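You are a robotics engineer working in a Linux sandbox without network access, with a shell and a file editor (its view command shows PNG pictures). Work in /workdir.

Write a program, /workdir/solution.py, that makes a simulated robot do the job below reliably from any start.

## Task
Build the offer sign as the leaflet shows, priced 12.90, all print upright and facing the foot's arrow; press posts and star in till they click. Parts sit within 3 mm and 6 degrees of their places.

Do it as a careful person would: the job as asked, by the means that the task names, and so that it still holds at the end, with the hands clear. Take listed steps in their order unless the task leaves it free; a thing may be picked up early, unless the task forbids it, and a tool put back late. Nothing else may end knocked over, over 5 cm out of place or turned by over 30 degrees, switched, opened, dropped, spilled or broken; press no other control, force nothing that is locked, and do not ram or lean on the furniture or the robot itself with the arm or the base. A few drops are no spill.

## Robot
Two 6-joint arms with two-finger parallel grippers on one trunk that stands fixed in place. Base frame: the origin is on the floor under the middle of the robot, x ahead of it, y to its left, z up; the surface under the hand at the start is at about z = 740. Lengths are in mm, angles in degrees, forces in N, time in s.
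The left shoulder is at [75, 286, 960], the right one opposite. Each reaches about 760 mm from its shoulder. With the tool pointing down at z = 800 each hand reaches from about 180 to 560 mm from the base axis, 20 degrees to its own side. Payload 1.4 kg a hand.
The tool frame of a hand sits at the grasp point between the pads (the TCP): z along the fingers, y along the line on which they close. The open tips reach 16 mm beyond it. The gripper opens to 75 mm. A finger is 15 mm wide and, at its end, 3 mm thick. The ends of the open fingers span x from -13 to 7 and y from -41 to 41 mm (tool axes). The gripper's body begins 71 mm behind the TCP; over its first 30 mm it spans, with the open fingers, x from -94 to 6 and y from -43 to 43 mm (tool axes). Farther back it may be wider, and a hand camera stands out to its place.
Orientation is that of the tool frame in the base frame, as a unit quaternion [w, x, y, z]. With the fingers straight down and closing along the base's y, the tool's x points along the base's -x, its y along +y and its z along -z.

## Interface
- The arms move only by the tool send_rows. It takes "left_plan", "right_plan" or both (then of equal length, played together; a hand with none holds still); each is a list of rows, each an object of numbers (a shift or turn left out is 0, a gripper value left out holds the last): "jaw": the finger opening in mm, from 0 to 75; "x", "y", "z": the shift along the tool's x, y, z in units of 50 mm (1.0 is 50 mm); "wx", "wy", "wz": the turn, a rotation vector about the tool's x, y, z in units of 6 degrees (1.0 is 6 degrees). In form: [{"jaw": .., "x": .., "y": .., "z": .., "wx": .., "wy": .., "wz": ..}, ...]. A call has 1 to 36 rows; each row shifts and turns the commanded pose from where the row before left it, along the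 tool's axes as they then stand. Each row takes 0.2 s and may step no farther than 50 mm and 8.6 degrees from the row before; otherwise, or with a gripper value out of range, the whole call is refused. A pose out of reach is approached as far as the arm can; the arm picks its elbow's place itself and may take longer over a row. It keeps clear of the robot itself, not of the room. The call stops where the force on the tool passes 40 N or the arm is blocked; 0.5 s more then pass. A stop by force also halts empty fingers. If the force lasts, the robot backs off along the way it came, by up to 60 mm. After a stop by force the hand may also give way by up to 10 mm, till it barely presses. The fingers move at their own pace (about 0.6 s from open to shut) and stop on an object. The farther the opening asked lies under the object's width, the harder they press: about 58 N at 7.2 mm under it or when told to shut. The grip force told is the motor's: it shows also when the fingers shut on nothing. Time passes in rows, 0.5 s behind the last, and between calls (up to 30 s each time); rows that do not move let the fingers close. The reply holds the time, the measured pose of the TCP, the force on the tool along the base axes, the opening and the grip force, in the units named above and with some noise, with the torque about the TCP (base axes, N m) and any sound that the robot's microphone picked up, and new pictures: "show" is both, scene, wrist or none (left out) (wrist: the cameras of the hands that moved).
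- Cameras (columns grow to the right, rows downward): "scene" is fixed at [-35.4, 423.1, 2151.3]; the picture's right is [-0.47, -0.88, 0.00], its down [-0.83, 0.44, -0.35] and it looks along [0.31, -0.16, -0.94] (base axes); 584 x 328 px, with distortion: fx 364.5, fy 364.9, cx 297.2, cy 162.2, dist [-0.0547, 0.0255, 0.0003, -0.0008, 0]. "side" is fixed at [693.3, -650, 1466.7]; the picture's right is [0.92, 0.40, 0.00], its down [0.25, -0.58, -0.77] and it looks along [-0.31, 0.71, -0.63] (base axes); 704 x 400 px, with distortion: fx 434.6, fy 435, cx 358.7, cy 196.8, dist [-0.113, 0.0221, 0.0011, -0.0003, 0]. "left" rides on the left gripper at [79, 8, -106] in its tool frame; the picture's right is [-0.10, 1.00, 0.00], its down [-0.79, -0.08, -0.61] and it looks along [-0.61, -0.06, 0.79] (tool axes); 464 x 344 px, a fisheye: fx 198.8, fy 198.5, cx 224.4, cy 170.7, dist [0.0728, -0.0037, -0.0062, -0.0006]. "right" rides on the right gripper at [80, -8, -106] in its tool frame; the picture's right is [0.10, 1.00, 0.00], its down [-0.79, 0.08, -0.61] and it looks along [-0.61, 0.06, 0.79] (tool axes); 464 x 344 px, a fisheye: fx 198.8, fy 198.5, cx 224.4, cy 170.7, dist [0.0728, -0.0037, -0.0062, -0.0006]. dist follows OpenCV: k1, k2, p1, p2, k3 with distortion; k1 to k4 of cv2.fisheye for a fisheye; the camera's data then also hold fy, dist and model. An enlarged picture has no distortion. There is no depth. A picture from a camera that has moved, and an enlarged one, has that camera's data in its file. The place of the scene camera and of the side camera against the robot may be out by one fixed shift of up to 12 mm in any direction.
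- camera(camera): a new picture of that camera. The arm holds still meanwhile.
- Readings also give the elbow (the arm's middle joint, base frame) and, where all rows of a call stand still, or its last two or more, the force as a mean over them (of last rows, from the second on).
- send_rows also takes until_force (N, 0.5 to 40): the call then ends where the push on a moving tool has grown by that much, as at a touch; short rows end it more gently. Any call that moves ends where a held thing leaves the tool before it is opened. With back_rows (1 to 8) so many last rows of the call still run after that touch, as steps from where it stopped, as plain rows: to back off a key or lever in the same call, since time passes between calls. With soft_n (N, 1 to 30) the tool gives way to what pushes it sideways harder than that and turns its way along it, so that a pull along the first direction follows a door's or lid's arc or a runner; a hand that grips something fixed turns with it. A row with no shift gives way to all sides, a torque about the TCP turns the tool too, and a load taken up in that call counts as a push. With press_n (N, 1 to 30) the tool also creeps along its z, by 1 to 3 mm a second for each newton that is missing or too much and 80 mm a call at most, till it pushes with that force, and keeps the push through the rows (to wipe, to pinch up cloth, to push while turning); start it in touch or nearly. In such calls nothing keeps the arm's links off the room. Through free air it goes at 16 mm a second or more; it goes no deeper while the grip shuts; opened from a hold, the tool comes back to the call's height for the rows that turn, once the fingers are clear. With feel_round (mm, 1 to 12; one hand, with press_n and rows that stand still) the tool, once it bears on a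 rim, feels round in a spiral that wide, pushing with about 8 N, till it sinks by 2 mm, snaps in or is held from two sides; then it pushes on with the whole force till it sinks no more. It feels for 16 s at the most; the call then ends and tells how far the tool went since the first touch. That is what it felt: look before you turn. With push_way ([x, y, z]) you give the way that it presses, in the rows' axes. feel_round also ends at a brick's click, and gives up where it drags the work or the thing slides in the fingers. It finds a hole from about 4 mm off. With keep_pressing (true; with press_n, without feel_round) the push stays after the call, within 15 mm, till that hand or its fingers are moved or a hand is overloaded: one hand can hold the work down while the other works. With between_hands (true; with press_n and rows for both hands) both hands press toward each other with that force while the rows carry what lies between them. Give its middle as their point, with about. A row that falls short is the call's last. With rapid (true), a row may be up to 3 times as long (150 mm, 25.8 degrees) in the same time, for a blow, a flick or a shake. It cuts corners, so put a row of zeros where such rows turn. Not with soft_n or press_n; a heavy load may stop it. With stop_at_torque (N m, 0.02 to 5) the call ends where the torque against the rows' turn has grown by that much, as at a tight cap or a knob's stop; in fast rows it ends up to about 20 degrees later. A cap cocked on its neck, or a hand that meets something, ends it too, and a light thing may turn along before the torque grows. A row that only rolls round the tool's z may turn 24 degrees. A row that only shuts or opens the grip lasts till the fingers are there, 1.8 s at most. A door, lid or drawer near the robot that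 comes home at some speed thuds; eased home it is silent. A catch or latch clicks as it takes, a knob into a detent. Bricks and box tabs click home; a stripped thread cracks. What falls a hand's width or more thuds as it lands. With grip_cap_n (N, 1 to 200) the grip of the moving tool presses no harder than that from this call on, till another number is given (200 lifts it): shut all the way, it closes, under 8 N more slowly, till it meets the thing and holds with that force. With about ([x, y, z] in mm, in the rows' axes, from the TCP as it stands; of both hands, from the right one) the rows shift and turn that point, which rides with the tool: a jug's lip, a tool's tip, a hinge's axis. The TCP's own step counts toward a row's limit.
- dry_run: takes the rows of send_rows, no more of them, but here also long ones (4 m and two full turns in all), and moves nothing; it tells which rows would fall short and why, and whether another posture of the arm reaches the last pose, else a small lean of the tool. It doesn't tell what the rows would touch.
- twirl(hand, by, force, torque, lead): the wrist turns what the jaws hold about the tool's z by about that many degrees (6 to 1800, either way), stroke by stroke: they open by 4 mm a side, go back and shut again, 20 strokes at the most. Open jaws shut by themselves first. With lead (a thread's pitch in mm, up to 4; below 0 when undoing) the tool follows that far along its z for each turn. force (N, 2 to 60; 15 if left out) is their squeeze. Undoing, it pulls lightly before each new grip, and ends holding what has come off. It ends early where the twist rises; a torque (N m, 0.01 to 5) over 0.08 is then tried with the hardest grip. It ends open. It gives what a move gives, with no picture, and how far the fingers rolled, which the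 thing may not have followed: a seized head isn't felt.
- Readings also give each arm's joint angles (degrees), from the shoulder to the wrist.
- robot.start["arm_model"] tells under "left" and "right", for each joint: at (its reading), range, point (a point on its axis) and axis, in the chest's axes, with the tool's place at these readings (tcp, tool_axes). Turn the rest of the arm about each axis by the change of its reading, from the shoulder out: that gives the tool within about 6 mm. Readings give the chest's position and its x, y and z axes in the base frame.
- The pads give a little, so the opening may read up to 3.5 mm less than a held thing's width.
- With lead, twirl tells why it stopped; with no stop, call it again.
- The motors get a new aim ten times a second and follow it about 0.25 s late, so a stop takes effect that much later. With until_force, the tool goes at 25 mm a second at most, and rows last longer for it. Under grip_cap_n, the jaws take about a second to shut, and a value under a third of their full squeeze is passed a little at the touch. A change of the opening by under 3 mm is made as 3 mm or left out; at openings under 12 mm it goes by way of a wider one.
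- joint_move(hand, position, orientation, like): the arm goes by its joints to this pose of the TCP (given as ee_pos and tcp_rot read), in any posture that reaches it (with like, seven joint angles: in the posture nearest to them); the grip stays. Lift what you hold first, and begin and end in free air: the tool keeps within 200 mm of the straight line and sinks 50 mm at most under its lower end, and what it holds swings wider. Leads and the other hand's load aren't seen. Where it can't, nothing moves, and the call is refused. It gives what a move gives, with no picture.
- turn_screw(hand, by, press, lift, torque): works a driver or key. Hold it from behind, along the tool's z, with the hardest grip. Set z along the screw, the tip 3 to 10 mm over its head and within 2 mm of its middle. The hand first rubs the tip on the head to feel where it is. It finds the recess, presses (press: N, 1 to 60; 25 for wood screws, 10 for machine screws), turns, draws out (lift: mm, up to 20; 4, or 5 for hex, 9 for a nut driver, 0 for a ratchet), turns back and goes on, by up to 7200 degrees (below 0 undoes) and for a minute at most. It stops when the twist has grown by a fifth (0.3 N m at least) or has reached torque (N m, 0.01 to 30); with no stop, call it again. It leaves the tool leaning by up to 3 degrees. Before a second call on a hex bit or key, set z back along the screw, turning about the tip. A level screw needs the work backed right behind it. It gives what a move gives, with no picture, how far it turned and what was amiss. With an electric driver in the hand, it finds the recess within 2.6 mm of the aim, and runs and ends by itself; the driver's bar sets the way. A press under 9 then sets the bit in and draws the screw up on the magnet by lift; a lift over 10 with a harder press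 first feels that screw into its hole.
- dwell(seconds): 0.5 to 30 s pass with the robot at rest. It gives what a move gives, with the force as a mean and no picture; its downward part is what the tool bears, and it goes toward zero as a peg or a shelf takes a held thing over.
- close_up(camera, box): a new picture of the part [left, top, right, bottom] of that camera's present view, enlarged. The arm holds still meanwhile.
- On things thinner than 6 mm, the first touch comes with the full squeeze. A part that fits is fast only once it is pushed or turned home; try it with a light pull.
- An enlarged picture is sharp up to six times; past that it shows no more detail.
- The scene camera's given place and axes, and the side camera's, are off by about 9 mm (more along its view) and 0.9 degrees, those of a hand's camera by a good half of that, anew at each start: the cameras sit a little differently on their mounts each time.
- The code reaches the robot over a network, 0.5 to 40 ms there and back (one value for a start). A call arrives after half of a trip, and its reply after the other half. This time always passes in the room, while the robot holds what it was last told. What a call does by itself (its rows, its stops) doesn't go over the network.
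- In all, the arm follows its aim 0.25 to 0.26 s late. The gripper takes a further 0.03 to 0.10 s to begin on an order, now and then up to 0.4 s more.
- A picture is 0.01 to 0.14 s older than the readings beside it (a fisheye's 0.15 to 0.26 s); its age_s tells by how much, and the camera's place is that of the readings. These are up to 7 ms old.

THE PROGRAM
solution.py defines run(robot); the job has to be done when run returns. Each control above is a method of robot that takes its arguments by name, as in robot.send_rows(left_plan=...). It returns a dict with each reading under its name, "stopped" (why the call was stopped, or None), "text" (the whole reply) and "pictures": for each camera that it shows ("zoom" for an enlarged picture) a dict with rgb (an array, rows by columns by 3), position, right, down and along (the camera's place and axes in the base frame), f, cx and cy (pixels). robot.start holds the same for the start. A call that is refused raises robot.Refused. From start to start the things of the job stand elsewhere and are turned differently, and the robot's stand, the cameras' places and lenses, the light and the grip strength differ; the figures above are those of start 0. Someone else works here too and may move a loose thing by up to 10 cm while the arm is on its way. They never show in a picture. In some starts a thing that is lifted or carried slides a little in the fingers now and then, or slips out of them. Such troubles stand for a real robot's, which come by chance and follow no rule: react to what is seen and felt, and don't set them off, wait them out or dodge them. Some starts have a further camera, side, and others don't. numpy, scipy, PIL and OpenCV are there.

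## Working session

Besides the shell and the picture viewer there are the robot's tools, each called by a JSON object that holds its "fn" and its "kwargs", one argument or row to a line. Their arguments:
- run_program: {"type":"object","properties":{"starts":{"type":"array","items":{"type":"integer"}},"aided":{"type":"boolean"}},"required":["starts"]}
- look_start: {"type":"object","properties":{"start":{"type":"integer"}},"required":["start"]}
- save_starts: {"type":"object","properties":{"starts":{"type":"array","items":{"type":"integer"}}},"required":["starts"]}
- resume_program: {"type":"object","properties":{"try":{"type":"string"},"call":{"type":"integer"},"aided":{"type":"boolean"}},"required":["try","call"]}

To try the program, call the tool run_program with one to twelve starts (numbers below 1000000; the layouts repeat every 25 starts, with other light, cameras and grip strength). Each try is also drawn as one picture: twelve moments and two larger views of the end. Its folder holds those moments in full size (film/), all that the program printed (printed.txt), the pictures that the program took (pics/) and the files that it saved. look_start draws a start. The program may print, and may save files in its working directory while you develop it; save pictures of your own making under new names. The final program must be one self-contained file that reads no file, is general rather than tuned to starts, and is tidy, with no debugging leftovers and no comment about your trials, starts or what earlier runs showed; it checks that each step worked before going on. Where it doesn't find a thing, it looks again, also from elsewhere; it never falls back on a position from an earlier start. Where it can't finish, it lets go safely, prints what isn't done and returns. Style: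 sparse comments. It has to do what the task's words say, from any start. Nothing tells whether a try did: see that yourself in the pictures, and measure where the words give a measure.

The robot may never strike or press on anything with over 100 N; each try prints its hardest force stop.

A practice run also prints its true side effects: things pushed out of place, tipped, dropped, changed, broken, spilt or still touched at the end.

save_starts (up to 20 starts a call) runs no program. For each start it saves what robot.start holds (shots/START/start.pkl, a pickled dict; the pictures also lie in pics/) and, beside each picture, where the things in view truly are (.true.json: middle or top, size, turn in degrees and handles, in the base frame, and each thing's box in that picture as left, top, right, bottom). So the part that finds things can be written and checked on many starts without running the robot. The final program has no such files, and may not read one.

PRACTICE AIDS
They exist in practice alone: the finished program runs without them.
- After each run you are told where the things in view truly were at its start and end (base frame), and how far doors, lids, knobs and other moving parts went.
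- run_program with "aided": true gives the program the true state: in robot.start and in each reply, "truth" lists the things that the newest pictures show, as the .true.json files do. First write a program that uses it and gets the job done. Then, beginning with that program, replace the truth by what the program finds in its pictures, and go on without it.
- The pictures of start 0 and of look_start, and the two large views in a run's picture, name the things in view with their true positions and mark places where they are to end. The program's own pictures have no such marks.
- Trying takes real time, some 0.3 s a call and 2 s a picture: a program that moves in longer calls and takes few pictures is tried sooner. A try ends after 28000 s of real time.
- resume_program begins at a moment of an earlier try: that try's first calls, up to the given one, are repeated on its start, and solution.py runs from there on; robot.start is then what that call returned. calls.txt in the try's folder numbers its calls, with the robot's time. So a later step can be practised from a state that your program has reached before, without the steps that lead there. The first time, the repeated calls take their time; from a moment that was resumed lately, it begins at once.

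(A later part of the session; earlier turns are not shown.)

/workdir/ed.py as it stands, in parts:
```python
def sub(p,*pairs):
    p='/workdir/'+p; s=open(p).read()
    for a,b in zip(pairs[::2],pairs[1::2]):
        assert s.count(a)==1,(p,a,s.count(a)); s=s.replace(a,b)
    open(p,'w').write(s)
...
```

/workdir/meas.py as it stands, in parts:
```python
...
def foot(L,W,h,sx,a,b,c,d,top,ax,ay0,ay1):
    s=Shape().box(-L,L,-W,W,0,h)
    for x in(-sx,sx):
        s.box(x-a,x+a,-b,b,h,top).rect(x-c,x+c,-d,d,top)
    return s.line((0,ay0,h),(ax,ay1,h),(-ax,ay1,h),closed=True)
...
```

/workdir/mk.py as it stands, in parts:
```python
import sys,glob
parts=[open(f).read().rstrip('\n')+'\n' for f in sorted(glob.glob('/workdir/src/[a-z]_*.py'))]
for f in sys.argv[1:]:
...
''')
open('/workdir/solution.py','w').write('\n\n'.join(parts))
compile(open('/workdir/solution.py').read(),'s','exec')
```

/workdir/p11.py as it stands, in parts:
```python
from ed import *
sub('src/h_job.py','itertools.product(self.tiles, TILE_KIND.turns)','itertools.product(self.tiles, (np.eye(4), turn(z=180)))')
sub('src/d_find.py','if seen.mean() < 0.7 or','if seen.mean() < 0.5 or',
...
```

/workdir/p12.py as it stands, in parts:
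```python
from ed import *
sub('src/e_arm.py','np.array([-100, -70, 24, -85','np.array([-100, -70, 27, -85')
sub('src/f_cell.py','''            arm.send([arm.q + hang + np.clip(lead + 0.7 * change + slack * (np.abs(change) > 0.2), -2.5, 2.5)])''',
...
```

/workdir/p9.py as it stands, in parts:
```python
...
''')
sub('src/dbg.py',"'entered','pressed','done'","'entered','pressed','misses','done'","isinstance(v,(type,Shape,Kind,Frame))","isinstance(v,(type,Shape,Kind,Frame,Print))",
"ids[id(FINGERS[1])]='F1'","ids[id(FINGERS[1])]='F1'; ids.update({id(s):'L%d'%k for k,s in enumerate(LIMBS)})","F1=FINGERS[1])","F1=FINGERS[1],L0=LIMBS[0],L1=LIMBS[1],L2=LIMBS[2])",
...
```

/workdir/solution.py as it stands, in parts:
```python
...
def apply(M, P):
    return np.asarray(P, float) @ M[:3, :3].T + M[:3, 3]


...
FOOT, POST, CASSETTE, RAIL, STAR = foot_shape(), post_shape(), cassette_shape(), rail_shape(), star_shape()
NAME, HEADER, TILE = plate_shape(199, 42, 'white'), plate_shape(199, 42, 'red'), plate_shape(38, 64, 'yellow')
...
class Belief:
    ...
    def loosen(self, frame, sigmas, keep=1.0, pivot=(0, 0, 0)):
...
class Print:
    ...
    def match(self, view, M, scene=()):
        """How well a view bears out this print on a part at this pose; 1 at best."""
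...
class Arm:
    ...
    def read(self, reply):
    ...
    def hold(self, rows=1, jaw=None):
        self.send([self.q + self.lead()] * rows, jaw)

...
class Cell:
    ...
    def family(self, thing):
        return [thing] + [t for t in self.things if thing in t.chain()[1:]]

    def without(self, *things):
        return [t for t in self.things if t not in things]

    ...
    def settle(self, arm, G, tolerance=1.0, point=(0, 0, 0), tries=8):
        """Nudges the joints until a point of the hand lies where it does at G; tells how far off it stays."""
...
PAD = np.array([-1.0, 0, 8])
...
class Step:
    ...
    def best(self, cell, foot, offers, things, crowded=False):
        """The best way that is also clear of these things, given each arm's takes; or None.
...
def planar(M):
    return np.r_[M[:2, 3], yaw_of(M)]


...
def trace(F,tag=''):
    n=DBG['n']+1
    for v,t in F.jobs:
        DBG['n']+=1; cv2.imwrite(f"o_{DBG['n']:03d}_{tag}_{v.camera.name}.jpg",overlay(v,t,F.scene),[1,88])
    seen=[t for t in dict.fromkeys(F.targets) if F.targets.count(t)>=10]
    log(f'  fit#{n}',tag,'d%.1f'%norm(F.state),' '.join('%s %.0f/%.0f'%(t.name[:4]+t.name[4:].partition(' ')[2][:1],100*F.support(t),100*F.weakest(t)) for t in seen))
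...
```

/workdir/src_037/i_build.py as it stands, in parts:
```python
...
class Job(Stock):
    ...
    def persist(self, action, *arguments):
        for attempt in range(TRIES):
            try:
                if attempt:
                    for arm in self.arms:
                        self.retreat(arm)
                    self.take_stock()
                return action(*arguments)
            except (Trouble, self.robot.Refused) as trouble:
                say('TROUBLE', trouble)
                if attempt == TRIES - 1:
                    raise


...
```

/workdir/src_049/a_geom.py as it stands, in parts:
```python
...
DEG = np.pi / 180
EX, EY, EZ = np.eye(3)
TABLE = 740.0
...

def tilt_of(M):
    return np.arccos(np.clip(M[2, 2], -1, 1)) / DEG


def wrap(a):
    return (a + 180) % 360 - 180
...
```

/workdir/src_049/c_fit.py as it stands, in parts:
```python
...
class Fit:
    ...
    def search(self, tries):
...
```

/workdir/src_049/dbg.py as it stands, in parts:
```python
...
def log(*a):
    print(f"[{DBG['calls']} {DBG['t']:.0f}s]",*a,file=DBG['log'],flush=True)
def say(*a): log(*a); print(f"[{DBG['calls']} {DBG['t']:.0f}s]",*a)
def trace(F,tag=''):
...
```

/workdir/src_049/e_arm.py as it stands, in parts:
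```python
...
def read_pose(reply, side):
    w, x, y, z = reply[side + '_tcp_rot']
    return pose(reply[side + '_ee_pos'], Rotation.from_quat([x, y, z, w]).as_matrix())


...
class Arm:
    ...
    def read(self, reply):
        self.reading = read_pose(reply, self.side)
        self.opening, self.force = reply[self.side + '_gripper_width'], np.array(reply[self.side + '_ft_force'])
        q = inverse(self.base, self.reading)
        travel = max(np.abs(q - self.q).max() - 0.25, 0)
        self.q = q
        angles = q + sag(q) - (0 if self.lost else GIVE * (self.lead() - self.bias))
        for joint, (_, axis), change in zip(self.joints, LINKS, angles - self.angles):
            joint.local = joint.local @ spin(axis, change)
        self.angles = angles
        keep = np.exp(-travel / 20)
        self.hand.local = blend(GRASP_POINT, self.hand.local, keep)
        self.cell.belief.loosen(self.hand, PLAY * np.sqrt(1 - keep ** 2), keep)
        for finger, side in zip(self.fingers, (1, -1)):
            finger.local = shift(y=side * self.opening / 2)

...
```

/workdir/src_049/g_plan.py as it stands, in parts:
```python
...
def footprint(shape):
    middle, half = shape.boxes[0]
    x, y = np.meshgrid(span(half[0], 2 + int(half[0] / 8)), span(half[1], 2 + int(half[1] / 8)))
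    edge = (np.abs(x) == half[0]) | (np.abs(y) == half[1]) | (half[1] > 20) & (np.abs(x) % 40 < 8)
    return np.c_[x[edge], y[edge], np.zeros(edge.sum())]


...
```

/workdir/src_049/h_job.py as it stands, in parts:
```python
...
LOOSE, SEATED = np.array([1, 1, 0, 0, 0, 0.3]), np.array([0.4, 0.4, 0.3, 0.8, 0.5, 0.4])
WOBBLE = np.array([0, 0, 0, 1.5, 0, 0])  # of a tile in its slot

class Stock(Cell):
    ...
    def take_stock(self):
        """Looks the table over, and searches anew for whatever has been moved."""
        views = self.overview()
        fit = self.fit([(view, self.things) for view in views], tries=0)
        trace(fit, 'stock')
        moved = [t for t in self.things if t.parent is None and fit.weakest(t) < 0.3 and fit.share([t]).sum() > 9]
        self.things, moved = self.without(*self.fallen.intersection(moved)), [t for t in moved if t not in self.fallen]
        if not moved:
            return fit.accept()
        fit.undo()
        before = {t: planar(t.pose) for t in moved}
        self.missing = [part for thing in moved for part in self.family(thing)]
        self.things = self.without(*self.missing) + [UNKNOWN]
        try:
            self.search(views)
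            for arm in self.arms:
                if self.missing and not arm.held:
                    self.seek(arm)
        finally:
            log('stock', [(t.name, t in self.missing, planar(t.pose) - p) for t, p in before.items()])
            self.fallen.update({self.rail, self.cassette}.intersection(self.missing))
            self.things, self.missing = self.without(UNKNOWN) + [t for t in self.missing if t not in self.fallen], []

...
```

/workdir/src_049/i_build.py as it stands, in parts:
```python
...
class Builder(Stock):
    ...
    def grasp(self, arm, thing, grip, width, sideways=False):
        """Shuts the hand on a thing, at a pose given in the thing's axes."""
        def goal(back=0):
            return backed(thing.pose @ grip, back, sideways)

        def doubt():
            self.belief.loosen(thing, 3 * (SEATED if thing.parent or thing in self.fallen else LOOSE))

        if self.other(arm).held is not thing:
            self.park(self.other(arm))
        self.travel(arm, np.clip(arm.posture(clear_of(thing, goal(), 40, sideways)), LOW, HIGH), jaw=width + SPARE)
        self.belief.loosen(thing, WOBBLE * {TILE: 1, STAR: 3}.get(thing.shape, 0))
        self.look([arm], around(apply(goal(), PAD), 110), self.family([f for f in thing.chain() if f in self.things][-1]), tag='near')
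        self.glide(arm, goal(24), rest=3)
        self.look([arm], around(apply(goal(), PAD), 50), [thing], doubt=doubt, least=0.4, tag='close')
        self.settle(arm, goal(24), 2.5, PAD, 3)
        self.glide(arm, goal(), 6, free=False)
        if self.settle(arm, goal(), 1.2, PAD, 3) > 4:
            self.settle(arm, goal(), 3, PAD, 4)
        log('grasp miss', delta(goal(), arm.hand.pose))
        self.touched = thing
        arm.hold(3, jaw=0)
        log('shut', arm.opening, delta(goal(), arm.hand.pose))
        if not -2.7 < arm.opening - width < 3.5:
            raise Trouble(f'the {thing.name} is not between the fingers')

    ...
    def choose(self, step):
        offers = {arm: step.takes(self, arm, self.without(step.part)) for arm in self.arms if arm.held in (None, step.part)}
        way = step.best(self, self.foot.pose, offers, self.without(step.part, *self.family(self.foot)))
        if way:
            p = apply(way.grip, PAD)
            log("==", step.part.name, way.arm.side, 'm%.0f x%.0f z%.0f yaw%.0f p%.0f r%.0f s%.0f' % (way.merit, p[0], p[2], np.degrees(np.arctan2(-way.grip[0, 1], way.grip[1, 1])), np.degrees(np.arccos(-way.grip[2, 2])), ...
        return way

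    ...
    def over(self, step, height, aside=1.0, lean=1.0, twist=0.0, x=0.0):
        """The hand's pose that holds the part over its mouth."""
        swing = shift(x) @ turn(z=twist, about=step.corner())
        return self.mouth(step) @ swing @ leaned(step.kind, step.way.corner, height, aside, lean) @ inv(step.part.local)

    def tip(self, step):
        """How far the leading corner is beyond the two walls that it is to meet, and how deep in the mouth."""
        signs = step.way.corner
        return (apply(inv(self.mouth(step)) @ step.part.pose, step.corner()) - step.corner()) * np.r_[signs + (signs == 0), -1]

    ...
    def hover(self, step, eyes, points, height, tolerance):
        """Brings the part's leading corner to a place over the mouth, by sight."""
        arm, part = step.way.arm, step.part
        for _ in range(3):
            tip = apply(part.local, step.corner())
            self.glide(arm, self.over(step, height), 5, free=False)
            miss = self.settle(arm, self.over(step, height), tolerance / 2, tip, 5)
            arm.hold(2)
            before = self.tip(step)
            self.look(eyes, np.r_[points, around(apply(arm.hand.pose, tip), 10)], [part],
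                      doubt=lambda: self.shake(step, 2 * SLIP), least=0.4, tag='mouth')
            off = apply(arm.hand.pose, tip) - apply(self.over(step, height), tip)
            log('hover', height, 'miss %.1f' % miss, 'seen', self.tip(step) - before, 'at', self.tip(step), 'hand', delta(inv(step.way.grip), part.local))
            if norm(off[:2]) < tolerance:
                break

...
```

```bash
cd /workdir; for s in 78 80 83 86; do echo "--$s"; awk '/== header/{f=1} /== top rail/{f=0} f' runs/049_start$s/log.txt | grep -E "==|hover [0-9]|guide|seated \[|TROUBLE|in hand|lifted|grasp miss|glide miss" | sed 's/^\[\([0-9]*\) [0-9]*s\]/\1/; s/  */ /g; s/\[ /[/g; s/\] hand \[.*/]/; s/\. \]/]/g' | cut -c1-150; done
```

```text
--78
557 == header slat left m20 x0 z32 yaw-0 p20 r6 s0 [1. 0.]
568 TROUBLE the left arm was stopped: stopped in row 3 (left hand): the force on the tool passed its limit at 40 N (the readings are from after the st
573 glide miss left [2.4 2.4 -9.5] want [18.3 60.9 48.3 62.3 20. 88.5] q [18.4 64.7 42.9 65.1 20. 88.6] lead [0.2 -1.3 1. -0.3 0.2 0.3] bias [0. 0.8 -
574 glide miss left [-3. 0.7 -8.4] want [18.5 56.8 54.2 61.8 20. 88.7] q [18.7 58.5 52.9 63. 20.1 88.8] lead [0.1 -1. 0.3 -0.3 0.1 0.2] bias [0. 0.8 -
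581 == header slat left m22 x0 z32 yaw-0 p20 r6 s0 [1. 0.]
585 glide miss left [-4.8 -1.2 -7.4] want [18. 65.5 41. 61.7 19.4 88.1] q [18. 66.1 41.5 61.9 19.5 88] lead [-0.2 0.5 -0.2 -0. -0.4 0.5] bias [0.2 0.2
591 grasp miss [1.2 -0.3 0.4 0. -0. -0.2]
594 lifted 4.0
595 in hand [-0.7 -0.7 -0.9 -0.8 1. -0.2]
601 in hand [-1.1 -0.7 2. -0.9 0.8 -0.1]
606 hover 6 miss 0.6 seen [-0.4 -0. 0.3] at [-2.6 -0.7 -5.3]
607 guide -8 0 0 0 0.8 0 1 [-0.1 1.8 0.5] [0.1 -0.6 0.4]
612 in hand [-1.2 -0.7 2.6 -1. 0.9 -0.2]
618 hover 6 miss 0.4 seen [-0.3 1.2 0] at [-3. 1.3 -5.5]
619 guide -8 0 0 0 0.8 0 1 [-0.1 1. 9.7] [-0. 0.2 0.1]
620 guide -45 0 0 0 0 0 3 [0.7 1. 42.3] [0.3 -0.3 -0]
626 seated [-0. 1.4 0.7 1.3 -0.2 -0] [-0. 1.4 0.7 1.3 -0.2 -0]
--80
508 == header slat left m27 x0 z32 yaw-0 p20 r0 s0 [1. 0.]
518 grasp miss [-0. 1. -0.2 -0.2 0.1 0.1]
521 lifted 4.0
522 in hand [1.4 0. -2.1 0.1 0.9 0]
528 in hand [1.1 0.3 0.6 0.3 0.2 0.1]
532 hover 6 miss 0.7 seen [-0.6 -1.3 0.2] at [-2.4 -1.3 -5.4]
533 guide -8 0 0 0 0.8 0 1 [1.6 -1.3 0.9] [-0.7 -0.7 -0]
538 in hand [1. 0.5 0.6 0.5 0.2 0.2]
545 hover 6 miss 0.7 seen [-0.6 -0.8 0.1] at [-3. -1.4 -5.3]
546 guide -8 0 0 0 0.8 0 1 [1. -0.4 1.8] [-0.5 -0.7 -0]
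551 in hand [1. 0.7 0.6 0.6 0.1 0.2]
557 hover 6 miss 0.7 seen [-0.5 -1.3 0.2] at [-2.7 -1.4 -5.7]
558 guide -8 0 0 0 0.8 0 1 [0.9 -1.2 2.1] [-0.4 -0.7 -0.1]
563 in hand [1.1 0.8 0.6 0.8 0.1 0.2]
571 hover 6 miss 0.2 seen [-0.2 -0.9 0] at [-2.7 -0.7 -5.8]
572 guide -8 0 0 0 0.8 0 1 [0.7 0.6 8.3] [-0.1 -0.1 0.2]
573 guide -45 0 0 0 0 0 3 [-0.1 -0.7 43] [-0.1 -0.2 -0.2]
579 seated [-0. 0.3 0.8 0.4 0.2 -0.1] [-0. 0.3 0.8 0.4 0.2 -0.1]
--83
679 == header slat left m27 x0 z32 yaw180 p20 r0 s0 [-1. 0.]
689 grasp miss [0.6 -0.7 0.6 0.2 -0.1 -0.1]
692 lifted 3.9
693 in hand [-0.1 1.4 -0.2 1.7 0.2 0.1]
699 in hand [0.5 1.5 2.1 2.1 -0.5 0.2]
708 hover 6 miss 1.1 seen [0.2 -0.2 -0] at [-3.1 0.3 -6.8]
709 guide -8 0 0 0 0.8 0 1 [3.2 -1.3 0.3] [0. 0.9 0.3]
714 in hand [-0.2 1.5 2.6 2.2 -0.2 0.2]
723 hover 6 miss 0.5 seen [-0.2 -0.1 0.6] at [-3.2 0. -5.6]
724 guide -8 0 0 0 0.8 0 1 [3.5 -1.3 0.2] [-0. 1.4 0.4]
729 in hand [-0. 1.5 2.8 2.2 -0.3 0.2]
735 hover 6 miss 0.7 seen [-0. 0.8 0.1] at [-2. 0.7 -6.9]
736 guide -8 0 0 0 0.8 0 1 [1.1 -1.4 9] [-0.3 -0.1 0.2]
737 guide -45 0 0 0 0 0 3 [1.8 0.8 33.3] [-0.1 0.9 -0.1]
743 seated [-0. -1.6 1. -1.1 -0.1 -0.2] [-0. -1.6 1. -1.1 -0.1 -0.2]
--86
496 == header slat left m27 x0 z32 yaw180 p20 r0 s0 [-1. 0.]
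508 grasp miss [1.7 2.4 2.4 -0.4 0.3 0.3]
511 lifted 4.1
512 in hand [-0.6 0.1 0.7 -0.1 0.8 -0]
518 in hand [-1.6 -0.2 3.2 0. 0.9 0]
527 hover 6 miss 3.0 seen [0.6 2.1 0.3] at [-0.4 1.5 -9.8]
536 hover 6 miss 1.3 seen [-0.1 -1.2 -0.4] at [-1.7 -1.9 -6.8]
540 hover 6 miss 0.4 seen [-0.2 -0.3 0.1] at [-2.3 0.1 -6.2]
541 guide -8 0 0 0 0.8 0 1 [0.7 -0.8 2.6] [0. 0.5 0]
546 in hand [-2.2 -0.2 3.2 0.1 0.9 0.1]
555 hover 6 miss 0.7 seen [0.1 -0.5 -0.4] at [-2.2 -0. -5.6]
556 guide -8 0 0 0 0.8 0 1 [1.1 -2. 11.4] [0. -0.4 0.3]
557 guide -45 0 0 0 0 0 3 [1.3 0.5 42.8] [-0.1 0.1 -0.2]
563 seated [0. 0.5 1.4 2.3 0.2 -0.3] [0. 0.5 1.4 2.3 0.2 -0.3]
```

```bash
cd /workdir; cat > t20.py <<'EOF'
import re,glob,sys
import numpy as np
rows=[]
for f in sorted(sum([glob.glob('runs/%s_start*/log.txt'%r) for r in sys.argv[1:]],[])):
    name=None
    for l in open(f):
        m=re.search(r'== (\w+) (\w+)',l)
        if m: name=m.group(1); way=l.split('==')[1].strip()
        if 'hover 6' in l:
            v=[np.array(x.split(),float) for x in re.findall(r'\[([-\d. e+]+)\]',l)]
        if 'guide -8 0 0 0 0.8 0 1' in l:
            g=[np.array(x.split(),float) for x in re.findall(r'\[([-\d. e+]+)\]',l)]
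            rows.append((name,g[0][2]>4.5,v[1],v[0],g[0],g[1],f[5:16],way))
for n in ('name','price','header','top'):
    R=[r for r in rows if r[0]==n]; print(n,len(R),sum(r[1] for r in R))
    for ok in (True,False):
        A=np.array([np.r_[r[2],r[4],r[5]] for r in R if r[1]==ok])
        if len(A): print('  ',ok,'mean',A.mean(0).round(1),'rms y',np.sqrt((A[:,1]**2).mean()).round(1),'sd',A.std(0).round(1))
for r in rows:
    if not r[1]: print(r[6],r[7][:52],r[2],r[4],r[5])
EOF
python3 t20.py 037 038 039 040 042 044 049
```

```text
name 53 52
   True mean [-2.3  0.1 -5.9  0.8 -0.2  9.8  0.  -0.2  0. ] rms y 0.6 sd [0.6 0.6 0.7 2.4 1.  1.2 0.3 0.7 0.2]
   False mean [-1.6  0.9 -3.3 -0.9 -3.1 -0.6 -1.1 -0.8 -0.3] rms y 0.9 sd [0. 0. 0. 0. 0. 0. 0. 0. 0.]
price 72 72
   True mean [-2.4 -0.  -6.   2.7 -0.5  9.2 -0.  -0.7  0. ] rms y 0.6 sd [0.6 0.6 0.8 3.3 0.8 0.9 0.2 0.8 0.2]
header 51 40
   True mean [-2.4 -0.  -6.   0.4 -0.2 10.   0.  -0.2  0. ] rms y 0.6 sd [0.5 0.6 0.9 0.8 1.2 1.2 0.3 0.3 0.2]
   False mean [-2.6 -0.4 -6.   1.6 -0.9  1.2 -0.2  0.2  0.1] rms y 0.8 sd [0.5 0.7 1.1 1.2 1.1 1.4 0.3 0.8 0.2]
top 67 39
   True mean [ 0.1 -0.1 -6.1 -0.1  0.3  9.6  0.   0.1  0. ] rms y 0.7 sd [0.6 0.6 1.2 0.8 1.1 1.7 0.3 0.2 0.2]
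   False mean [-0.3  0.4 -5.8 -0.2 -1.9 -0.4 -0.9  0.1  0.1] rms y 0.7 sd [0.5 0.5 0.9 0.8 1.3 1.6 0.4 0.4 0.2]
037_start2/ header slat left m27 x0 z32 yaw180 p20 r0 s0 [-1.  0 [-1.8  0.  -7.7] [ 3.  -1.7 -0.9] [-0.4  1.3 -0.1]
037_start5/ header slat left m27 x0 z32 yaw-0 p20 r0 s0 [1. 0.] [-3.3 -0.6 -4. ] [ 1.1 -0.6  1. ] [-0.4 -0.7  0. ]
039_start2/ header slat left m27 x0 z32 yaw180 p20 r0 s0 [-1.  0 [-2.5  0.7 -8. ] [ 2.2 -3.   0.2] [-0.2  1.   0.1]
040_start7/ top rail left m24 x0 z12 yaw-0 p20 r0 s0 [0. 0.] [-0.  -0.3 -7.2] [ 1.6 -0.4 -0.4] [-0.4 -0.7  0.1]
042_start34 name slat left m18 x-40 z32 yaw-0 p20 r0 s48 [-1.  0 [-1.6  0.9 -3.3] [-0.9 -3.1 -0.6] [-1.1 -0.8 -0.3]
044_start50 top rail left m27 x0 z12 yaw180 p30 r0 s0 [0. 0.] [-0.   0.4 -5.9] [-0.2 -2.5 -1.7] [-1.   0.1  0.1]
044_start50 top rail left m27 x0 z12 yaw180 p30 r0 s0 [0. 0.] [-0.8  0.3 -6. ] [ 0.4 -3.3 -1.4] [-1.1  0.2  0.2]
044_start50 top rail left m27 x0 z12 yaw180 p30 r0 s0 [0. 0.] [ 0.1  1.1 -6.4] [-1.1 -2.1 -1.7] [-0.8  0.1 -0.1]
044_start50 top rail left m27 x0 z12 yaw180 p30 r0 s0 [0. 0.] [-1.3 -0.6 -6.7] [-0.6 -2.1 -0.9] [-1.1  0.2  0.1]
044_start50 top rail left m27 x0 z12 yaw180 p30 r0 s0 [0. 0.] [-0.9  1.  -5.6] [ 0.3 -2.3 -1.7] [-1.4  0.   0.3]
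044_start50 top rail left m27 x0 z12 yaw180 p30 r0 s0 [0. 0.] [-1.1  0.9 -6.2] [-0.6 -2.5 -1.8] [-1.1  0.2  0.2]
044_start50 top rail left m27 x0 z12 yaw180 p30 r0 s0 [0. 0.] [-1.2  0.7 -6.1] [-0.7 -3.6 -1.5] [-1.4  0.1  0.2]
044_start50 top rail left m27 x0 z12 yaw180 p30 r0 s0 [0. 0.] [-1.   0.2 -6.4] [-2.  -3.6 -1.9] [-1.5  0.3  0.3]
044_start50 top rail left m27 x0 z12 yaw180 p30 r0 s0 [0. 0.] [-0.6 -0.2 -6.9] [ 0.1 -1.1  2.7] [-0.8 -0.   0.2]
044_start50 top rail left m27 x0 z12 yaw180 p30 r0 s0 [0. 0.] [-0.3 -0.3 -6.3] [ 0.  -1.3  1.1] [-0.7  0.  -0.1]
044_start50 top rail left m27 x0 z12 yaw180 p30 r0 s0 [0. 0.] [ 0.   0.1 -4.9] [-1.7 -2.7 -1.1] [-1.   0.3 -0.1]
044_start50 top rail left m27 x0 z12 yaw180 p30 r0 s0 [0. 0.] [ 0.2  0.3 -5.9] [-1.  -1.3 -0. ] [-0.5  0.2 -0.1]
044_start50 top rail left m27 x0 z12 yaw180 p30 r0 s0 [0. 0.] [ 0.1  1.3 -4.4] [ 0.  -1.3  3.5] [-1.  -0.3 -0.2]
044_start50 top rail left m27 x0 z12 yaw180 p30 r0 s0 [0. 0.] [-0.6  0.5 -6.2] [ 0.3 -1.1 -0.6] [-1.1 -0.1  0. ]
044_start50 top rail left m27 x0 z12 yaw180 p30 r0 s0 [0. 0.] [-1.   0.8 -5.3] [-1.3 -2.8 -1.5] [-1.   0.2 -0.1]
044_start50 top rail left m27 x0 z12 yaw180 p30 r0 s0 [0. 0.] [-0.7 -0.7 -7.5] [-1.  -3.6 -0.8] [-0.6  0.4  0.2]
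044_start50 top rail left m27 x0 z12 yaw180 p30 r0 s0 [0. 0.] [ 0.1  1.  -5.8] [-0.6 -1.7 -0.6] [-0.5  0.2 -0.2]
044_start50 top rail left m27 x0 z12 yaw180 p30 r0 s0 [0. 0.] [ 0.4  0.8 -4.8] [ 0.4 -0.4  1.9] [-0.5 -0.  -0. ]
044_start50 top rail left m27 x0 z12 yaw180 p30 r0 s0 [0. 0.] [ 0.5 -0.1 -5.5] [ 0.4 -0.9  0.2] [-0.6  0.1  0.2]
044_start50 top rail left m27 x0 z12 yaw180 p30 r0 s0 [0. 0.] [ 0.   0.6 -6.5] [-0.3 -3.4 -1.3] [-0.8  0.  -0.1]
044_start50 top rail left m27 x0 z12 yaw180 p30 r0 s0 [0. 0.] [-0.4  1.1 -3.4] [ 0.6 -4.2 -1.9] [-1.7  0.1  0.3]
044_start50 top rail left m27 x0 z12 yaw180 p30 r0 s0 [0. 0.] [-0.1  0.3 -6.1] [ 0.2 -1.6 -0.2] [-1.   0.3  0.2]
044_start50 top rail left m27 x0 z12 yaw180 p30 r0 s0 [0. 0.] [ 0.4 -0.2 -4.7] [ 0.3 -2.7 -1.7] [-1.1  0.2  0.6]
044_start50 top rail left m27 x0 z12 yaw180 p30 r0 s0 [0. 0.] [-0.1  0.3 -6. ] [ 0.3 -1.6  2.8] [-0.5  0.1 -0. ]
044_start56 top rail left m23 x0 z12 yaw180 p30 r0 s0 [0. 0.] [ 0.3  0.9 -4.7] [-1.7  0.  -2.2] [-0.4  1.1 -0.2]
044_start57 header slat left m27 x0 z32 yaw180 p20 r0 s0 [-1.  0 [-1.6  0.1 -6.2] [0.4 0.1 4.4] [0.3 0.4 0.1]
049_start78 header slat left m22 x0 z32 yaw-0 p20 r6 s0 [1. 0.] [-2.6 -0.7 -5.3] [-0.1  1.8  0.5] [ 0.1 -0.6  0.4]
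049_start80 header slat left m27 x0 z32 yaw-0 p20 r0 s0 [1. 0.] [-2.4 -1.3 -5.4] [ 1.6 -1.3  0.9] [-0.7 -0.7 -0. ]
049_start80 header slat left m27 x0 z32 yaw-0 p20 r0 s0 [1. 0.] [-3.  -1.4 -5.3] [ 1.  -0.4  1.8] [-0.5 -0.7 -0. ]
049_start80 header slat left m27 x0 z32 yaw-0 p20 r0 s0 [1. 0.] [-2.7 -1.4 -5.7] [ 0.9 -1.2  2.1] [-0.4 -0.7 -0.1]
049_start83 header slat left m27 x0 z32 yaw180 p20 r0 s0 [-1.  0 [-3.1  0.3 -6.8] [ 3.2 -1.3  0.3] [0.  0.9 0.3]
049_start83 header slat left m27 x0 z32 yaw180 p20 r0 s0 [-1.  0 [-3.2  0.  -5.6] [ 3.5 -1.3  0.2] [-0.   1.4  0.4]
049_start84 top rail left m24 x0 z12 yaw-0 p20 r0 s0 [0. 0.] [-0.9  0.8 -5.3] [0.8 0.5 2. ] [-0.6 -0.6  0.1]
049_start86 header slat left m27 x0 z32 yaw180 p20 r0 s0 [-1.  0 [-2.3  0.1 -6.2] [ 0.7 -0.8  2.6] [0.  0.5 0. ]
049_start86 top rail left m24 x0 z12 yaw-0 p20 r0 s0 [0. 0.] [ 0.1  0.2 -6.2] [0.6 0.6 0.1] [ 0.2 -1.3 -0.5]
```

```bash
cd /workdir; awk -F'[][ ]' '$2>=557 && $2<=594' runs/049_start78/log.txt | cut -c1-250; sed -n 560,572p runs/049_start78/calls.txt
```

```text
[557 1042s]   fit#133 seated d3.8 tile 79/64 tile 25/20 tile 17/17 post 58/57 pricc 35/27 foot 86/83
[557 1042s] seated [-0.7 -0.1  0.8  2.   0.  -0.2] [-1.  -0.2  0.2  1.9  0.2 -0.2]
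[557 1042s] == header slat left m20 x0 z32 yaw-0 p20 r6 s0 [1. 0.]
[564 1064s]   fit#135 near d8.1 leaf 31/31 slatb 73/68 heads 64/64 star 57/53 post 70/70 foot 44/39
[566 1066s]   fit#136 close d1.5 leaf 0/0 slatb 19/8 heads 23/23
[566 1066s]   fit#137 close d4.2 slatb 86/86 heads 67/47
[568 1069s]    ! send_rows stopped in row 3 (left hand): the force on the tool passed its limit at 40 N (the readings are from after the stop); the commanded pose is now the measured one []
[568 1069s] TROUBLE the left arm was stopped: stopped in row 3 (left hand): the force on the tool passed its limit at 40 N (the readings are from after the stop); the commanded pose is now the measured one 
[573 1077s]    glide miss left [ 2.4  2.4 -9.5] want [18.3 60.9 48.3 62.3 20.  88.5] q [18.4 64.7 42.9 65.1 20.  88.6] lead [ 0.2 -1.3  1.  -0.3  0.2  0.3] bias [ 0.   0.8 -0.2  0.7  0.2  0. ]
[574 1080s]    glide miss left [-3.   0.7 -8.4] want [18.5 56.8 54.2 61.8 20.  88.7] q [18.7 58.5 52.9 63.  20.1 88.8] lead [ 0.1 -1.   0.3 -0.3  0.1  0.2] bias [ 0.   0.8 -0.2  0.7  0.2  0. ]
[581 1090s]   fit#138 stock d1.6 leaf 71/68 slatb 78/73 heads 21/21 tileb 79/79 tile 51/50 tile 52/52 tile 55/55 tile 39/39 tile 30/30 tile 52/52 postb 84/84 post 64/58 post 64/62 top  91/87 pricc 24/24 foot 75/69 star 31/31
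[581 1090s] == header slat left m22 x0 z32 yaw-0 p20 r6 s0 [1. 0.]
[584 1099s]   fit#141 near d3.3 leaf 32/32 slatb 73/71 heads 31/31 star 57/54 post 68/68 pricc 41/41 foot 44/40
[585 1101s]    glide miss left [-4.8 -1.2 -7.4] want [18.  65.5 41.  61.7 19.4 88.1] q [18.  66.1 41.5 61.9 19.5 88. ] lead [-0.2  0.5 -0.2 -0.  -0.4  0.5] bias [ 0.2  0.2 -0.3  0.5  0.1  0. ]
[586 1101s]   fit#142 close d1.6 leaf 70/70 slatb 79/72 heads 13/13
[586 1101s]   fit#143 close d2.2 leaf 68/68 slatb 85/85 heads 85/85
[591 1108s] grasp miss [ 1.2 -0.3  0.4  0.  -0.  -0.2]
[592 1110s] shut 4.2 [ 0.  -0.9  0.3  0.  -0.  -0. ]
[594 1114s] lifted 4.0
560 1053.8 s send_rows
561 1054.5 s joint_move
562 1062.4 s send_rows
563 1063.9 s send_rows
564 1064.0 s close_up
565 1066.4 s send_rows
566 1066.5 s close_up
567 1067.8 s send_rows
568 1068.8 s send_rows
569 1069.6 s joint_move
570 1070.7 s send_rows
571 1071.7 s send_rows
572 1073.7 s send_rows
```

```bash
cd /workdir; grep -nE "log\(|trace\(|keep\(|truths|traceback|tag" src/[a-k]_*.py | grep -vE "^\S+\s+(log|trace|keep)\(" | cut -c1-190; python3 -c "import pyflakes" ; python3 -c "import pycodestyle"; python3 --version
```

```text
src/a_geom.py:34:    s, c = np.linalg.norm(v), (np.trace(R) - 1) / 2
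src/c_fit.py:13:    red, green, blue = np.log(smooth + 10).transpose(2, 0, 1)
src/c_fit.py:39:        self.tone = 60 * np.log(smooth + 25)
src/g_plan.py:521:    def stages(self, step):
src/g_plan.py:532:        return sum(want(np.max([stage.merits(arm, taking, feet).max(1) for arm, (taking, _) in offers.items()], axis=0), 18)
src/g_plan.py:533:                   for stage, offers, *_ in self.stages(step))
src/g_plan.py:536:        ways = [[stage.best(self.cell, F, *rest) for F in feet] for stage, *rest in self.stages(step)]
src/i_build.py:8:    def look(self, eyes, points, *subjects, guesses=(), doubt=None, least=0.25, tag=''):
src/i_build.py:21:                if not guesses: trace(fit, tag)
src/i_build.py:26:                if guesses: trace(fit, tag); log('    guesses', np.array([t[0] for t in trials]))
src/i_build.py:29:            if guesses: trace(fit, tag + '_lost')
src/i_build.py:46:    def check_grip(self, step, eyes, points, *subjects, tag=''):
src/i_build.py:61:                  guesses=guesses, doubt=doubt, least=0.4, tag=tag)
src/i_build.py:76:        self.look([arm], around(apply(goal(), PAD), 110), self.family([f for f in thing.chain() if f in self.things][-1]), tag='near')
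src/i_build.py:78:        self.look([arm], around(apply(goal(), PAD), 50), [thing], doubt=doubt, least=0.4, tag='close')
src/i_build.py:114:        self.look([arm], outline(*self.family(thing)), self.family(thing), tag='left')
src/i_build.py:186:        self.check_grip(step, [way.arm], outline(rail), tag='aside')
src/i_build.py:213:            return self.check_grip(step, self.arms, outline(part), tag='passed')
src/i_build.py:221:            self.check_grip(step, [arm], outline(part), tag='held')
src/i_build.py:278:                      doubt=lambda: self.shake(step, 2 * SLIP), least=0.4, tag='mouth')
src/i_build.py:284:    def guide(self, step, *stages):
src/i_build.py:285:        """Leads the part through stages: rows, height, share of the way aside and of the lean, twist, pull to each wall, push down."""
src/i_build.py:287:        rows = np.concatenate([np.linspace(a[1:], b[1:], b[0] + 1)[1:] for a, b in zip(stages, stages[1:])])
src/i_build.py:301:        stage, pull = (2, -3, 1, 1, 0, 0, 0, 1.5), np.array([1.0, 1.0])
src/i_build.py:302:        tip = self.guide(step, above, (6, -3, 1, 1, 0, 0, 0, 0), stage)
src/i_build.py:307:            tip, stage = self.guide(step, stage, lightly, firmly), firmly
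src/i_build.py:313:        tip = self.guide(step, stage, (8, -7, 0, 0, 0, 0.8, 0.8, 2.5))
src/i_build.py:325:            self.check_grip(step, eyes, points, self.family(self.foot), tag='hover')
src/i_build.py:387:        self.look(eyes, outline(part), [part], guesses=guesses, doubt=lambda: self.belief.loosen(part, 4 * SEATED), tag='seated')
src/j_rescue.py:23:                self.look([arm], points, self.family(part.chain()[-1]), tag='print')
src/j_rescue.py:75:            fit = self.fit([(view, [part]) for view in views]); trace(fit, 'found')
src/j_rescue.py:89:        self.look([arm], outline(part), [part], doubt=lambda: self.belief.loosen(part, 6 * SEATED), tag='touch')
src/j_rescue.py:139:                self.check_grip(step, self.arms, outline(part), tag='show')
src/j_rescue.py:178:            self.check_grip(step, [arm], outline(part), tag='offer')
Python 3.13.15Traceback (most recent call last):
  File "<string>", line 1, in <module>
    import pyflakes
ModuleNotFoundError: No module named 'pyflakes'
Traceback (most recent call last):
  File "<string>", line 1, in <module>
    import pycodestyle
ModuleNotFoundError: No module named 'pycodestyle'
```

```bash
cd /workdir; cat > e1.py <<'EOF'
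from ed import *
sub('src/i_build.py',"self.belief.loosen(thing, WOBBLE * {TILE: 1, STAR: 3}.get(thing.shape, 0))","self.belief.loosen(thing, WOBBLE * {NAME: 1, HEADER: 1, TILE: 1, STAR: 3}.get(thing.shape, 0))",
"""        if way:
            p = apply(way.grip, PAD)
""","""        if way:  # dev
            p = apply(way.grip, PAD)  # dev
""","""            miss = self.settle(arm, self.over(step, height), tolerance / 2, tip, 5)
            arm.hold(2)
            before = self.tip(step)
""","""            self.settle(arm, self.over(step, height), tolerance / 2, tip, 5)
            arm.hold(2)
            before = self.tip(step)  # dev
""","'miss %.1f' % miss, ","")
sub('src/h_job.py',"before = {t: planar(t.pose) for t in moved}","before = {t: planar(t.pose) for t in moved}  # dev","WOBBLE = np.array([0, 0, 0, 1.5, 0, 0])  # of a tile in its slot","WOBBLE = np.array([0, 0, 0, 1.5, 0, 0])  # of a plate in its slot")
EOF
python3 e1.py; cat > fin.py <<'EOF'
"""fin.py [OUT]: src -> clean single file"""
import re,glob,ast,sys
out=[]
for f in sorted(glob.glob('/workdir/src/[a-z]_*.py')):
    L=[]
    for l in open(f).read().rstrip('\n').split('\n'):
        if l.endswith('# dev') or re.match(r'\s*(if (not )?guesses: )?(log|trace|keep)\(',l): continue
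        l=re.sub(r"; (trace|keep)\(.*\)$",'',l); l=re.sub(r", tag=('\w*'|tag)",'',l)
        L.append(l)
    out.append('\n'.join(L)+'\n')
s='\n\n'.join(out)
s=s.replace("""        way = step.best(self, self.foot.pose, offers, self.without(step.part, *self.family(self.foot)))
        return way
""","""        return step.best(self, self.foot.pose, offers, self.without(step.part, *self.family(self.foot)))
""").replace("self.robot.Refused) as trouble:\n                if attempt","self.robot.Refused):\n                if attempt")
T=ast.parse(s)
import builtins
top={n.id for n in ast.walk(T) if isinstance(n,ast.Name) and isinstance(n.ctx,ast.Store)}|{n.name for n in ast.walk(T) if isinstance(n,(ast.FunctionDef,ast.ClassDef,ast.ExceptHandler))}|{a.arg for a in ast.walk(T) if isinstance(a,ast.arg)}|{(a.asname or a.name).split('.')[0] for a in ast.walk(T) if isinstance(a,ast.alias)}
loads={n.id for n in ast.walk(T) if isinstance(n,ast.Name) and isinstance(n.ctx,ast.Load)}
attrs={n.attr for n in ast.walk(T) if isinstance(n,ast.Attribute) and isinstance(n.ctx,ast.Load)}
print('undefined',loads-top-set(dir(builtins)))
print('unused',{n for n in top if n and n not in loads|attrs and not n.startswith('_')})
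print('unused attrs',{n.attr for n in ast.walk(T) if isinstance(n,ast.Attribute) and isinstance(n.ctx,ast.Store)}-attrs)
for F in ast.walk(T):
    if isinstance(F,ast.FunctionDef):
        st={n.id for n in ast.walk(F) if isinstance(n,ast.Name) and isinstance(n.ctx,ast.Store)}|{a.arg for a in F.args.args+F.args.kwonlyargs}
        ld={n.id for n in ast.walk(F) if isinstance(n,ast.Name) and isinstance(n.ctx,ast.Load)}
        if st-ld-{'_','self'}: print(F.name,st-ld-{'_','self'})
assert not re.search(r"\b(log|trace|keep)\(['a-z]",s.replace('np.log(','').replace('np.trace(','')) and 'tag' not in re.findall(r'\w+',s)
open(sys.argv[1] if len(sys.argv)>1 else '/workdir/solution.py','w').write(s)
print(len(s.split('\n')),'lines, longest',max(map(len,s.split('\n'))),'over 140:',sum(len(l)>140 for l in s.split('\n')))
EOF
python3 fin.py /tmp/final.py
```

```text
undefined set()
unused {'tilt_of', 'run', 'EY'}
unused attrs {'data', 'force'}
footprint {'middle'}
candidates {'score'}
2763 lines, longest 146 over 140: 3
```

```bash
cd /workdir; cat > e1.py <<'EOF'
from ed import *
sub('src/a_geom.py','''def tilt_of(M):
    return np.arccos(np.clip(M[2, 2], -1, 1)) / DEG


''','',"EX, EY, EZ = np.eye(3)","EX, EZ = np.eye(3)[::2]")
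sub('src/dbg.py',"def say(","def tilt_of(M): return np.arccos(np.clip(M[2,2],-1,1))/DEG\ndef say(")
sub('src/e_arm.py',"""        self.reading = read_pose(reply, self.side)
        self.opening, self.force = reply[self.side + '_gripper_width'], np.array(reply[self.side + '_ft_force'])
""","""        self.reading, self.opening = read_pose(reply, self.side), reply[self.side + '_gripper_width']
        self.force = np.array(reply[self.side + '_ft_force'])  # dev
""")
sub('src/g_plan.py',"    middle, half = shape.boxes[0]\n    x, y = np.meshgrid","    half = shape.boxes[0][1]\n    x, y = np.meshgrid")
EOF
python3 e1.py; python3 fin.py /tmp/final.py; for f in runs/0{30,31,32,33,34,35,36,37,38,39,40,41,42,43,44,49}_start*/log.txt; do awk -v f=${f:5:12} '/== /{name=$0; sub(/.*== /,"",name); name=substr(name,1,22)} /left the tool/ && !/TROUBLE/{print f, "DROP", name, $1} /slipped out/{print f,"slipped", name,$1}' $f; done 2>/dev/null; echo; for f in runs/0{37,38,39,40,41,42,43,44,49}_start*/log.txt; do python3 - $f <<'EOF'
import sys,re
name='';last=None
for l in open(sys.argv[1]):
    if '== ' in l: name=l.split('== ')[1][:22]; last=[0,0,0]
    if 'in hand' in l:
        v=[float(x) for x in re.findall(r'\[([-\d. e+]+)\]',l)[-1].split()]
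        if last is not None and ((v[0]-last[0])**2+(v[2]-last[2])**2)**.5>6: print(sys.argv[1][5:17],'slide',name,l.split()[0],v)
        last=v
EOF
done
```

```text
undefined set()
unused {'run'}
unused attrs {'data'}
candidates {'score'}
2758 lines, longest 146 over 140: 3
035_start3/l DROP name slat left m15 x-4 [248
036_start3/l DROP post right m20 x0 z70  [163
037_start12/ DROP top rail left m24 x0 z [609
049_start81/ DROP top rail left m23 x0 z [608
049_start83/ DROP post right m23 x0 z145 [137

037_start12/ slide post right m24 x0 z145 [154 [1.4, 4.8, -24.3, 0.5, -0.5, 0.1]
037_start9/l slide post right m22 x0 z95  [180 [-0.4, -0.7, -9.7, 1.0, 0.3, 0.1]
039_start1/l slide post right m19 x0 z120 [161 [-1.5, -0.3, 7.2, -1.1, 0.4, 0.1]
039_start1/l slide tile right m26 x0 z59  [779 [-5.5, 0.2, 10.3, 0.2, 20.5, 0.2]
039_start8/l slide post right m24 x0 z145 [154 [1.5, -13.5, -5.6, -5.1, -0.5, 0.3]
039_start8/l slide post right m24 x0 z145 [182 [2.5, -23.8, -46.3, -4.7, -0.6, 1.1]
039_start8/l slide post right m24 x0 z145 [218 [6.1, -27.2, -45.1, -5.2, -1.5, 1.3]
039_start8/l slide post right m24 x0 z145 [250 [13.6, -3.7, -47.2, 1.7, -4.1, 2.0]
039_start8/l slide post right m24 x0 z145 [347 [14.1, 25.7, -44.8, 11.1, -4.4, 1.9]
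039_start8/l slide post right m24 x0 z145 [381 [1.5, 9.7, -46.2, 6.1, -0.4, 0.5]
039_start8/l slide post right m24 x0 z145 [440 [11.3, 46.9, -45.3, 17.3, -3.3, 0.6]
040_start7/l slide header slat left m27 x [575 [-4.5, 0.1, 8.1, 0.1, 0.6, 0.0]
041_start10/ slide name slat left m18 x-4 [377 [-2.1, 0.3, -5.3, 0.1, 4.7, 0.2]
042_start28/ slide header slat left m19 x [531 [-3.6, -0.1, 6.4, 0.1, 0.6, -0.1]
044_start50/ slide header slat left m26 x [865 [-1.8, 0.1, -5.6, 0.2, 6.6, -0.1]
044_start50/ slide lift left 66 m4 tilt 0 [966 [9.8, 0.2, -0.0, 0.2, 0.1, 1.0]
044_start50/ slide pass right 155 m22
 [979 [9.3, 1.2, -0.1, -0.3, 0.1, 2.7]
044_start50/ slide pass right 155 m22
 [994 [-0.2, 0.1, 0.4, -0.4, 0.3, -0.1]
044_start50/ slide top rail left m27 x0 z [1318 [5.9, 0.5, 2.3, 0.5, -9.9, -0.3]
044_start50/ slide top rail left m27 x0 z [1394 [6.5, 0.4, 2.8, 0.3, -13.2, -0.3]
044_start51/ slide lift left 204 m0 tilt  [396 [3.9, 3.5, -0.4, -0.1, 0.3, -0.1]
044_start51/ slide header slat left m25 x [731 [1.4, 0.1, 9.3, -0.1, 0.8, 0.1]
044_start54/ slide post right m22 x0 z95  [238 [-0.4, 0.0, -68.6, 0.1, -2.3, -0.1]
044_start54/ slide post right m22 x0 z95  [367 [-0.5, 1.2, -68.3, 0.4, -2.1, -0.5]
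044_start54/ slide tile right m23 x-7 z59 [698 [-20.4, -1.8, 6.9, -1.2, -0.9, 0.1]
044_start54/ slide tile right m23 x-7 z59 [704 [-8.9, -2.0, 2.8, -1.4, -22.2, -0.0]
044_start54/ slide pass left 121 m16
 [709 [-15.9, -2.3, 6.2, -1.6, -2.0, 0.7]
044_start54/ slide pass left 51 m17
 [726 [-11.9, -2.3, -1.7, -1.7, -4.2, 1.0]
044_start54/ slide pass left 66 m16
 [743 [-6.6, -2.1, -2.1, -1.7, -5.0, 1.1]
044_start54/ slide pass left 66 m18
 [762 [-5.6, -2.0, 4.0, -2.0, -7.8, 1.2]
044_start54/ slide pass left 119 m17
 [781 [-0.6, -2.0, 6.3, -1.9, -9.2, 1.3]
044_start54/ slide pass left 119 m17
 [797 [7.7, 0.5, -9.3, -0.2, -0.1, 0.1]
044_start54/ slide pass right 23 m37
 [803 [7.0, 0.6, -9.4, -0.2, -1.9, 0.3]
044_start54/ slide pass right 23 m37
 [820 [2.4, -1.5, -2.1, -0.9, -1.7, 0.3]
044_start54/ slide tile right m23 x0 z58  [826 [19.8, -0.2, 10.0, -0.3, -34.5, -0.4]
044_start54/ slide pass left 53 m16
 [831 [-3.5, -0.2, 6.5, -0.3, -1.7, -0.4]
044_start54/ slide pass left 53 m16
 [845 [0.0, -0.4, -1.1, -0.5, -0.1, 0.9]
044_start56/ slide pass left 48 m34
 [397 [-0.6, 0.1, 2.3, 0.4, 1.1, -0.1]
044_start61/ slide post right m22 x0 z95  [121 [-0.1, 5.4, -59.2, 0.6, 0.0, -0.1]
049_start81/ slide name slat left m16 x-4 [297 [-0.0, 0.2, 7.0, -0.1, -1.1, -0.1]
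049_start81/ slide name slat left m16 x-4 [304 [-0.3, 0.5, -0.7, 0.5, 3.2, 0.1]
```

```bash
cd /workdir; sed -i 's/^DROPS=.*/DROPS={0:[2,10],1:[0,9],2:[3,5],3:[1,8],4:[10,9],5:[4,7],6:[0,8],7:[1,2],8:[3,9],9:[6,10],10:[2,9],12:[1,5]}/' ex/e8.py; python3 mk.py src/dbg.py ex/e8.py; rm -rf src_050; cp -r src src_050
```

```text
(no output)
```

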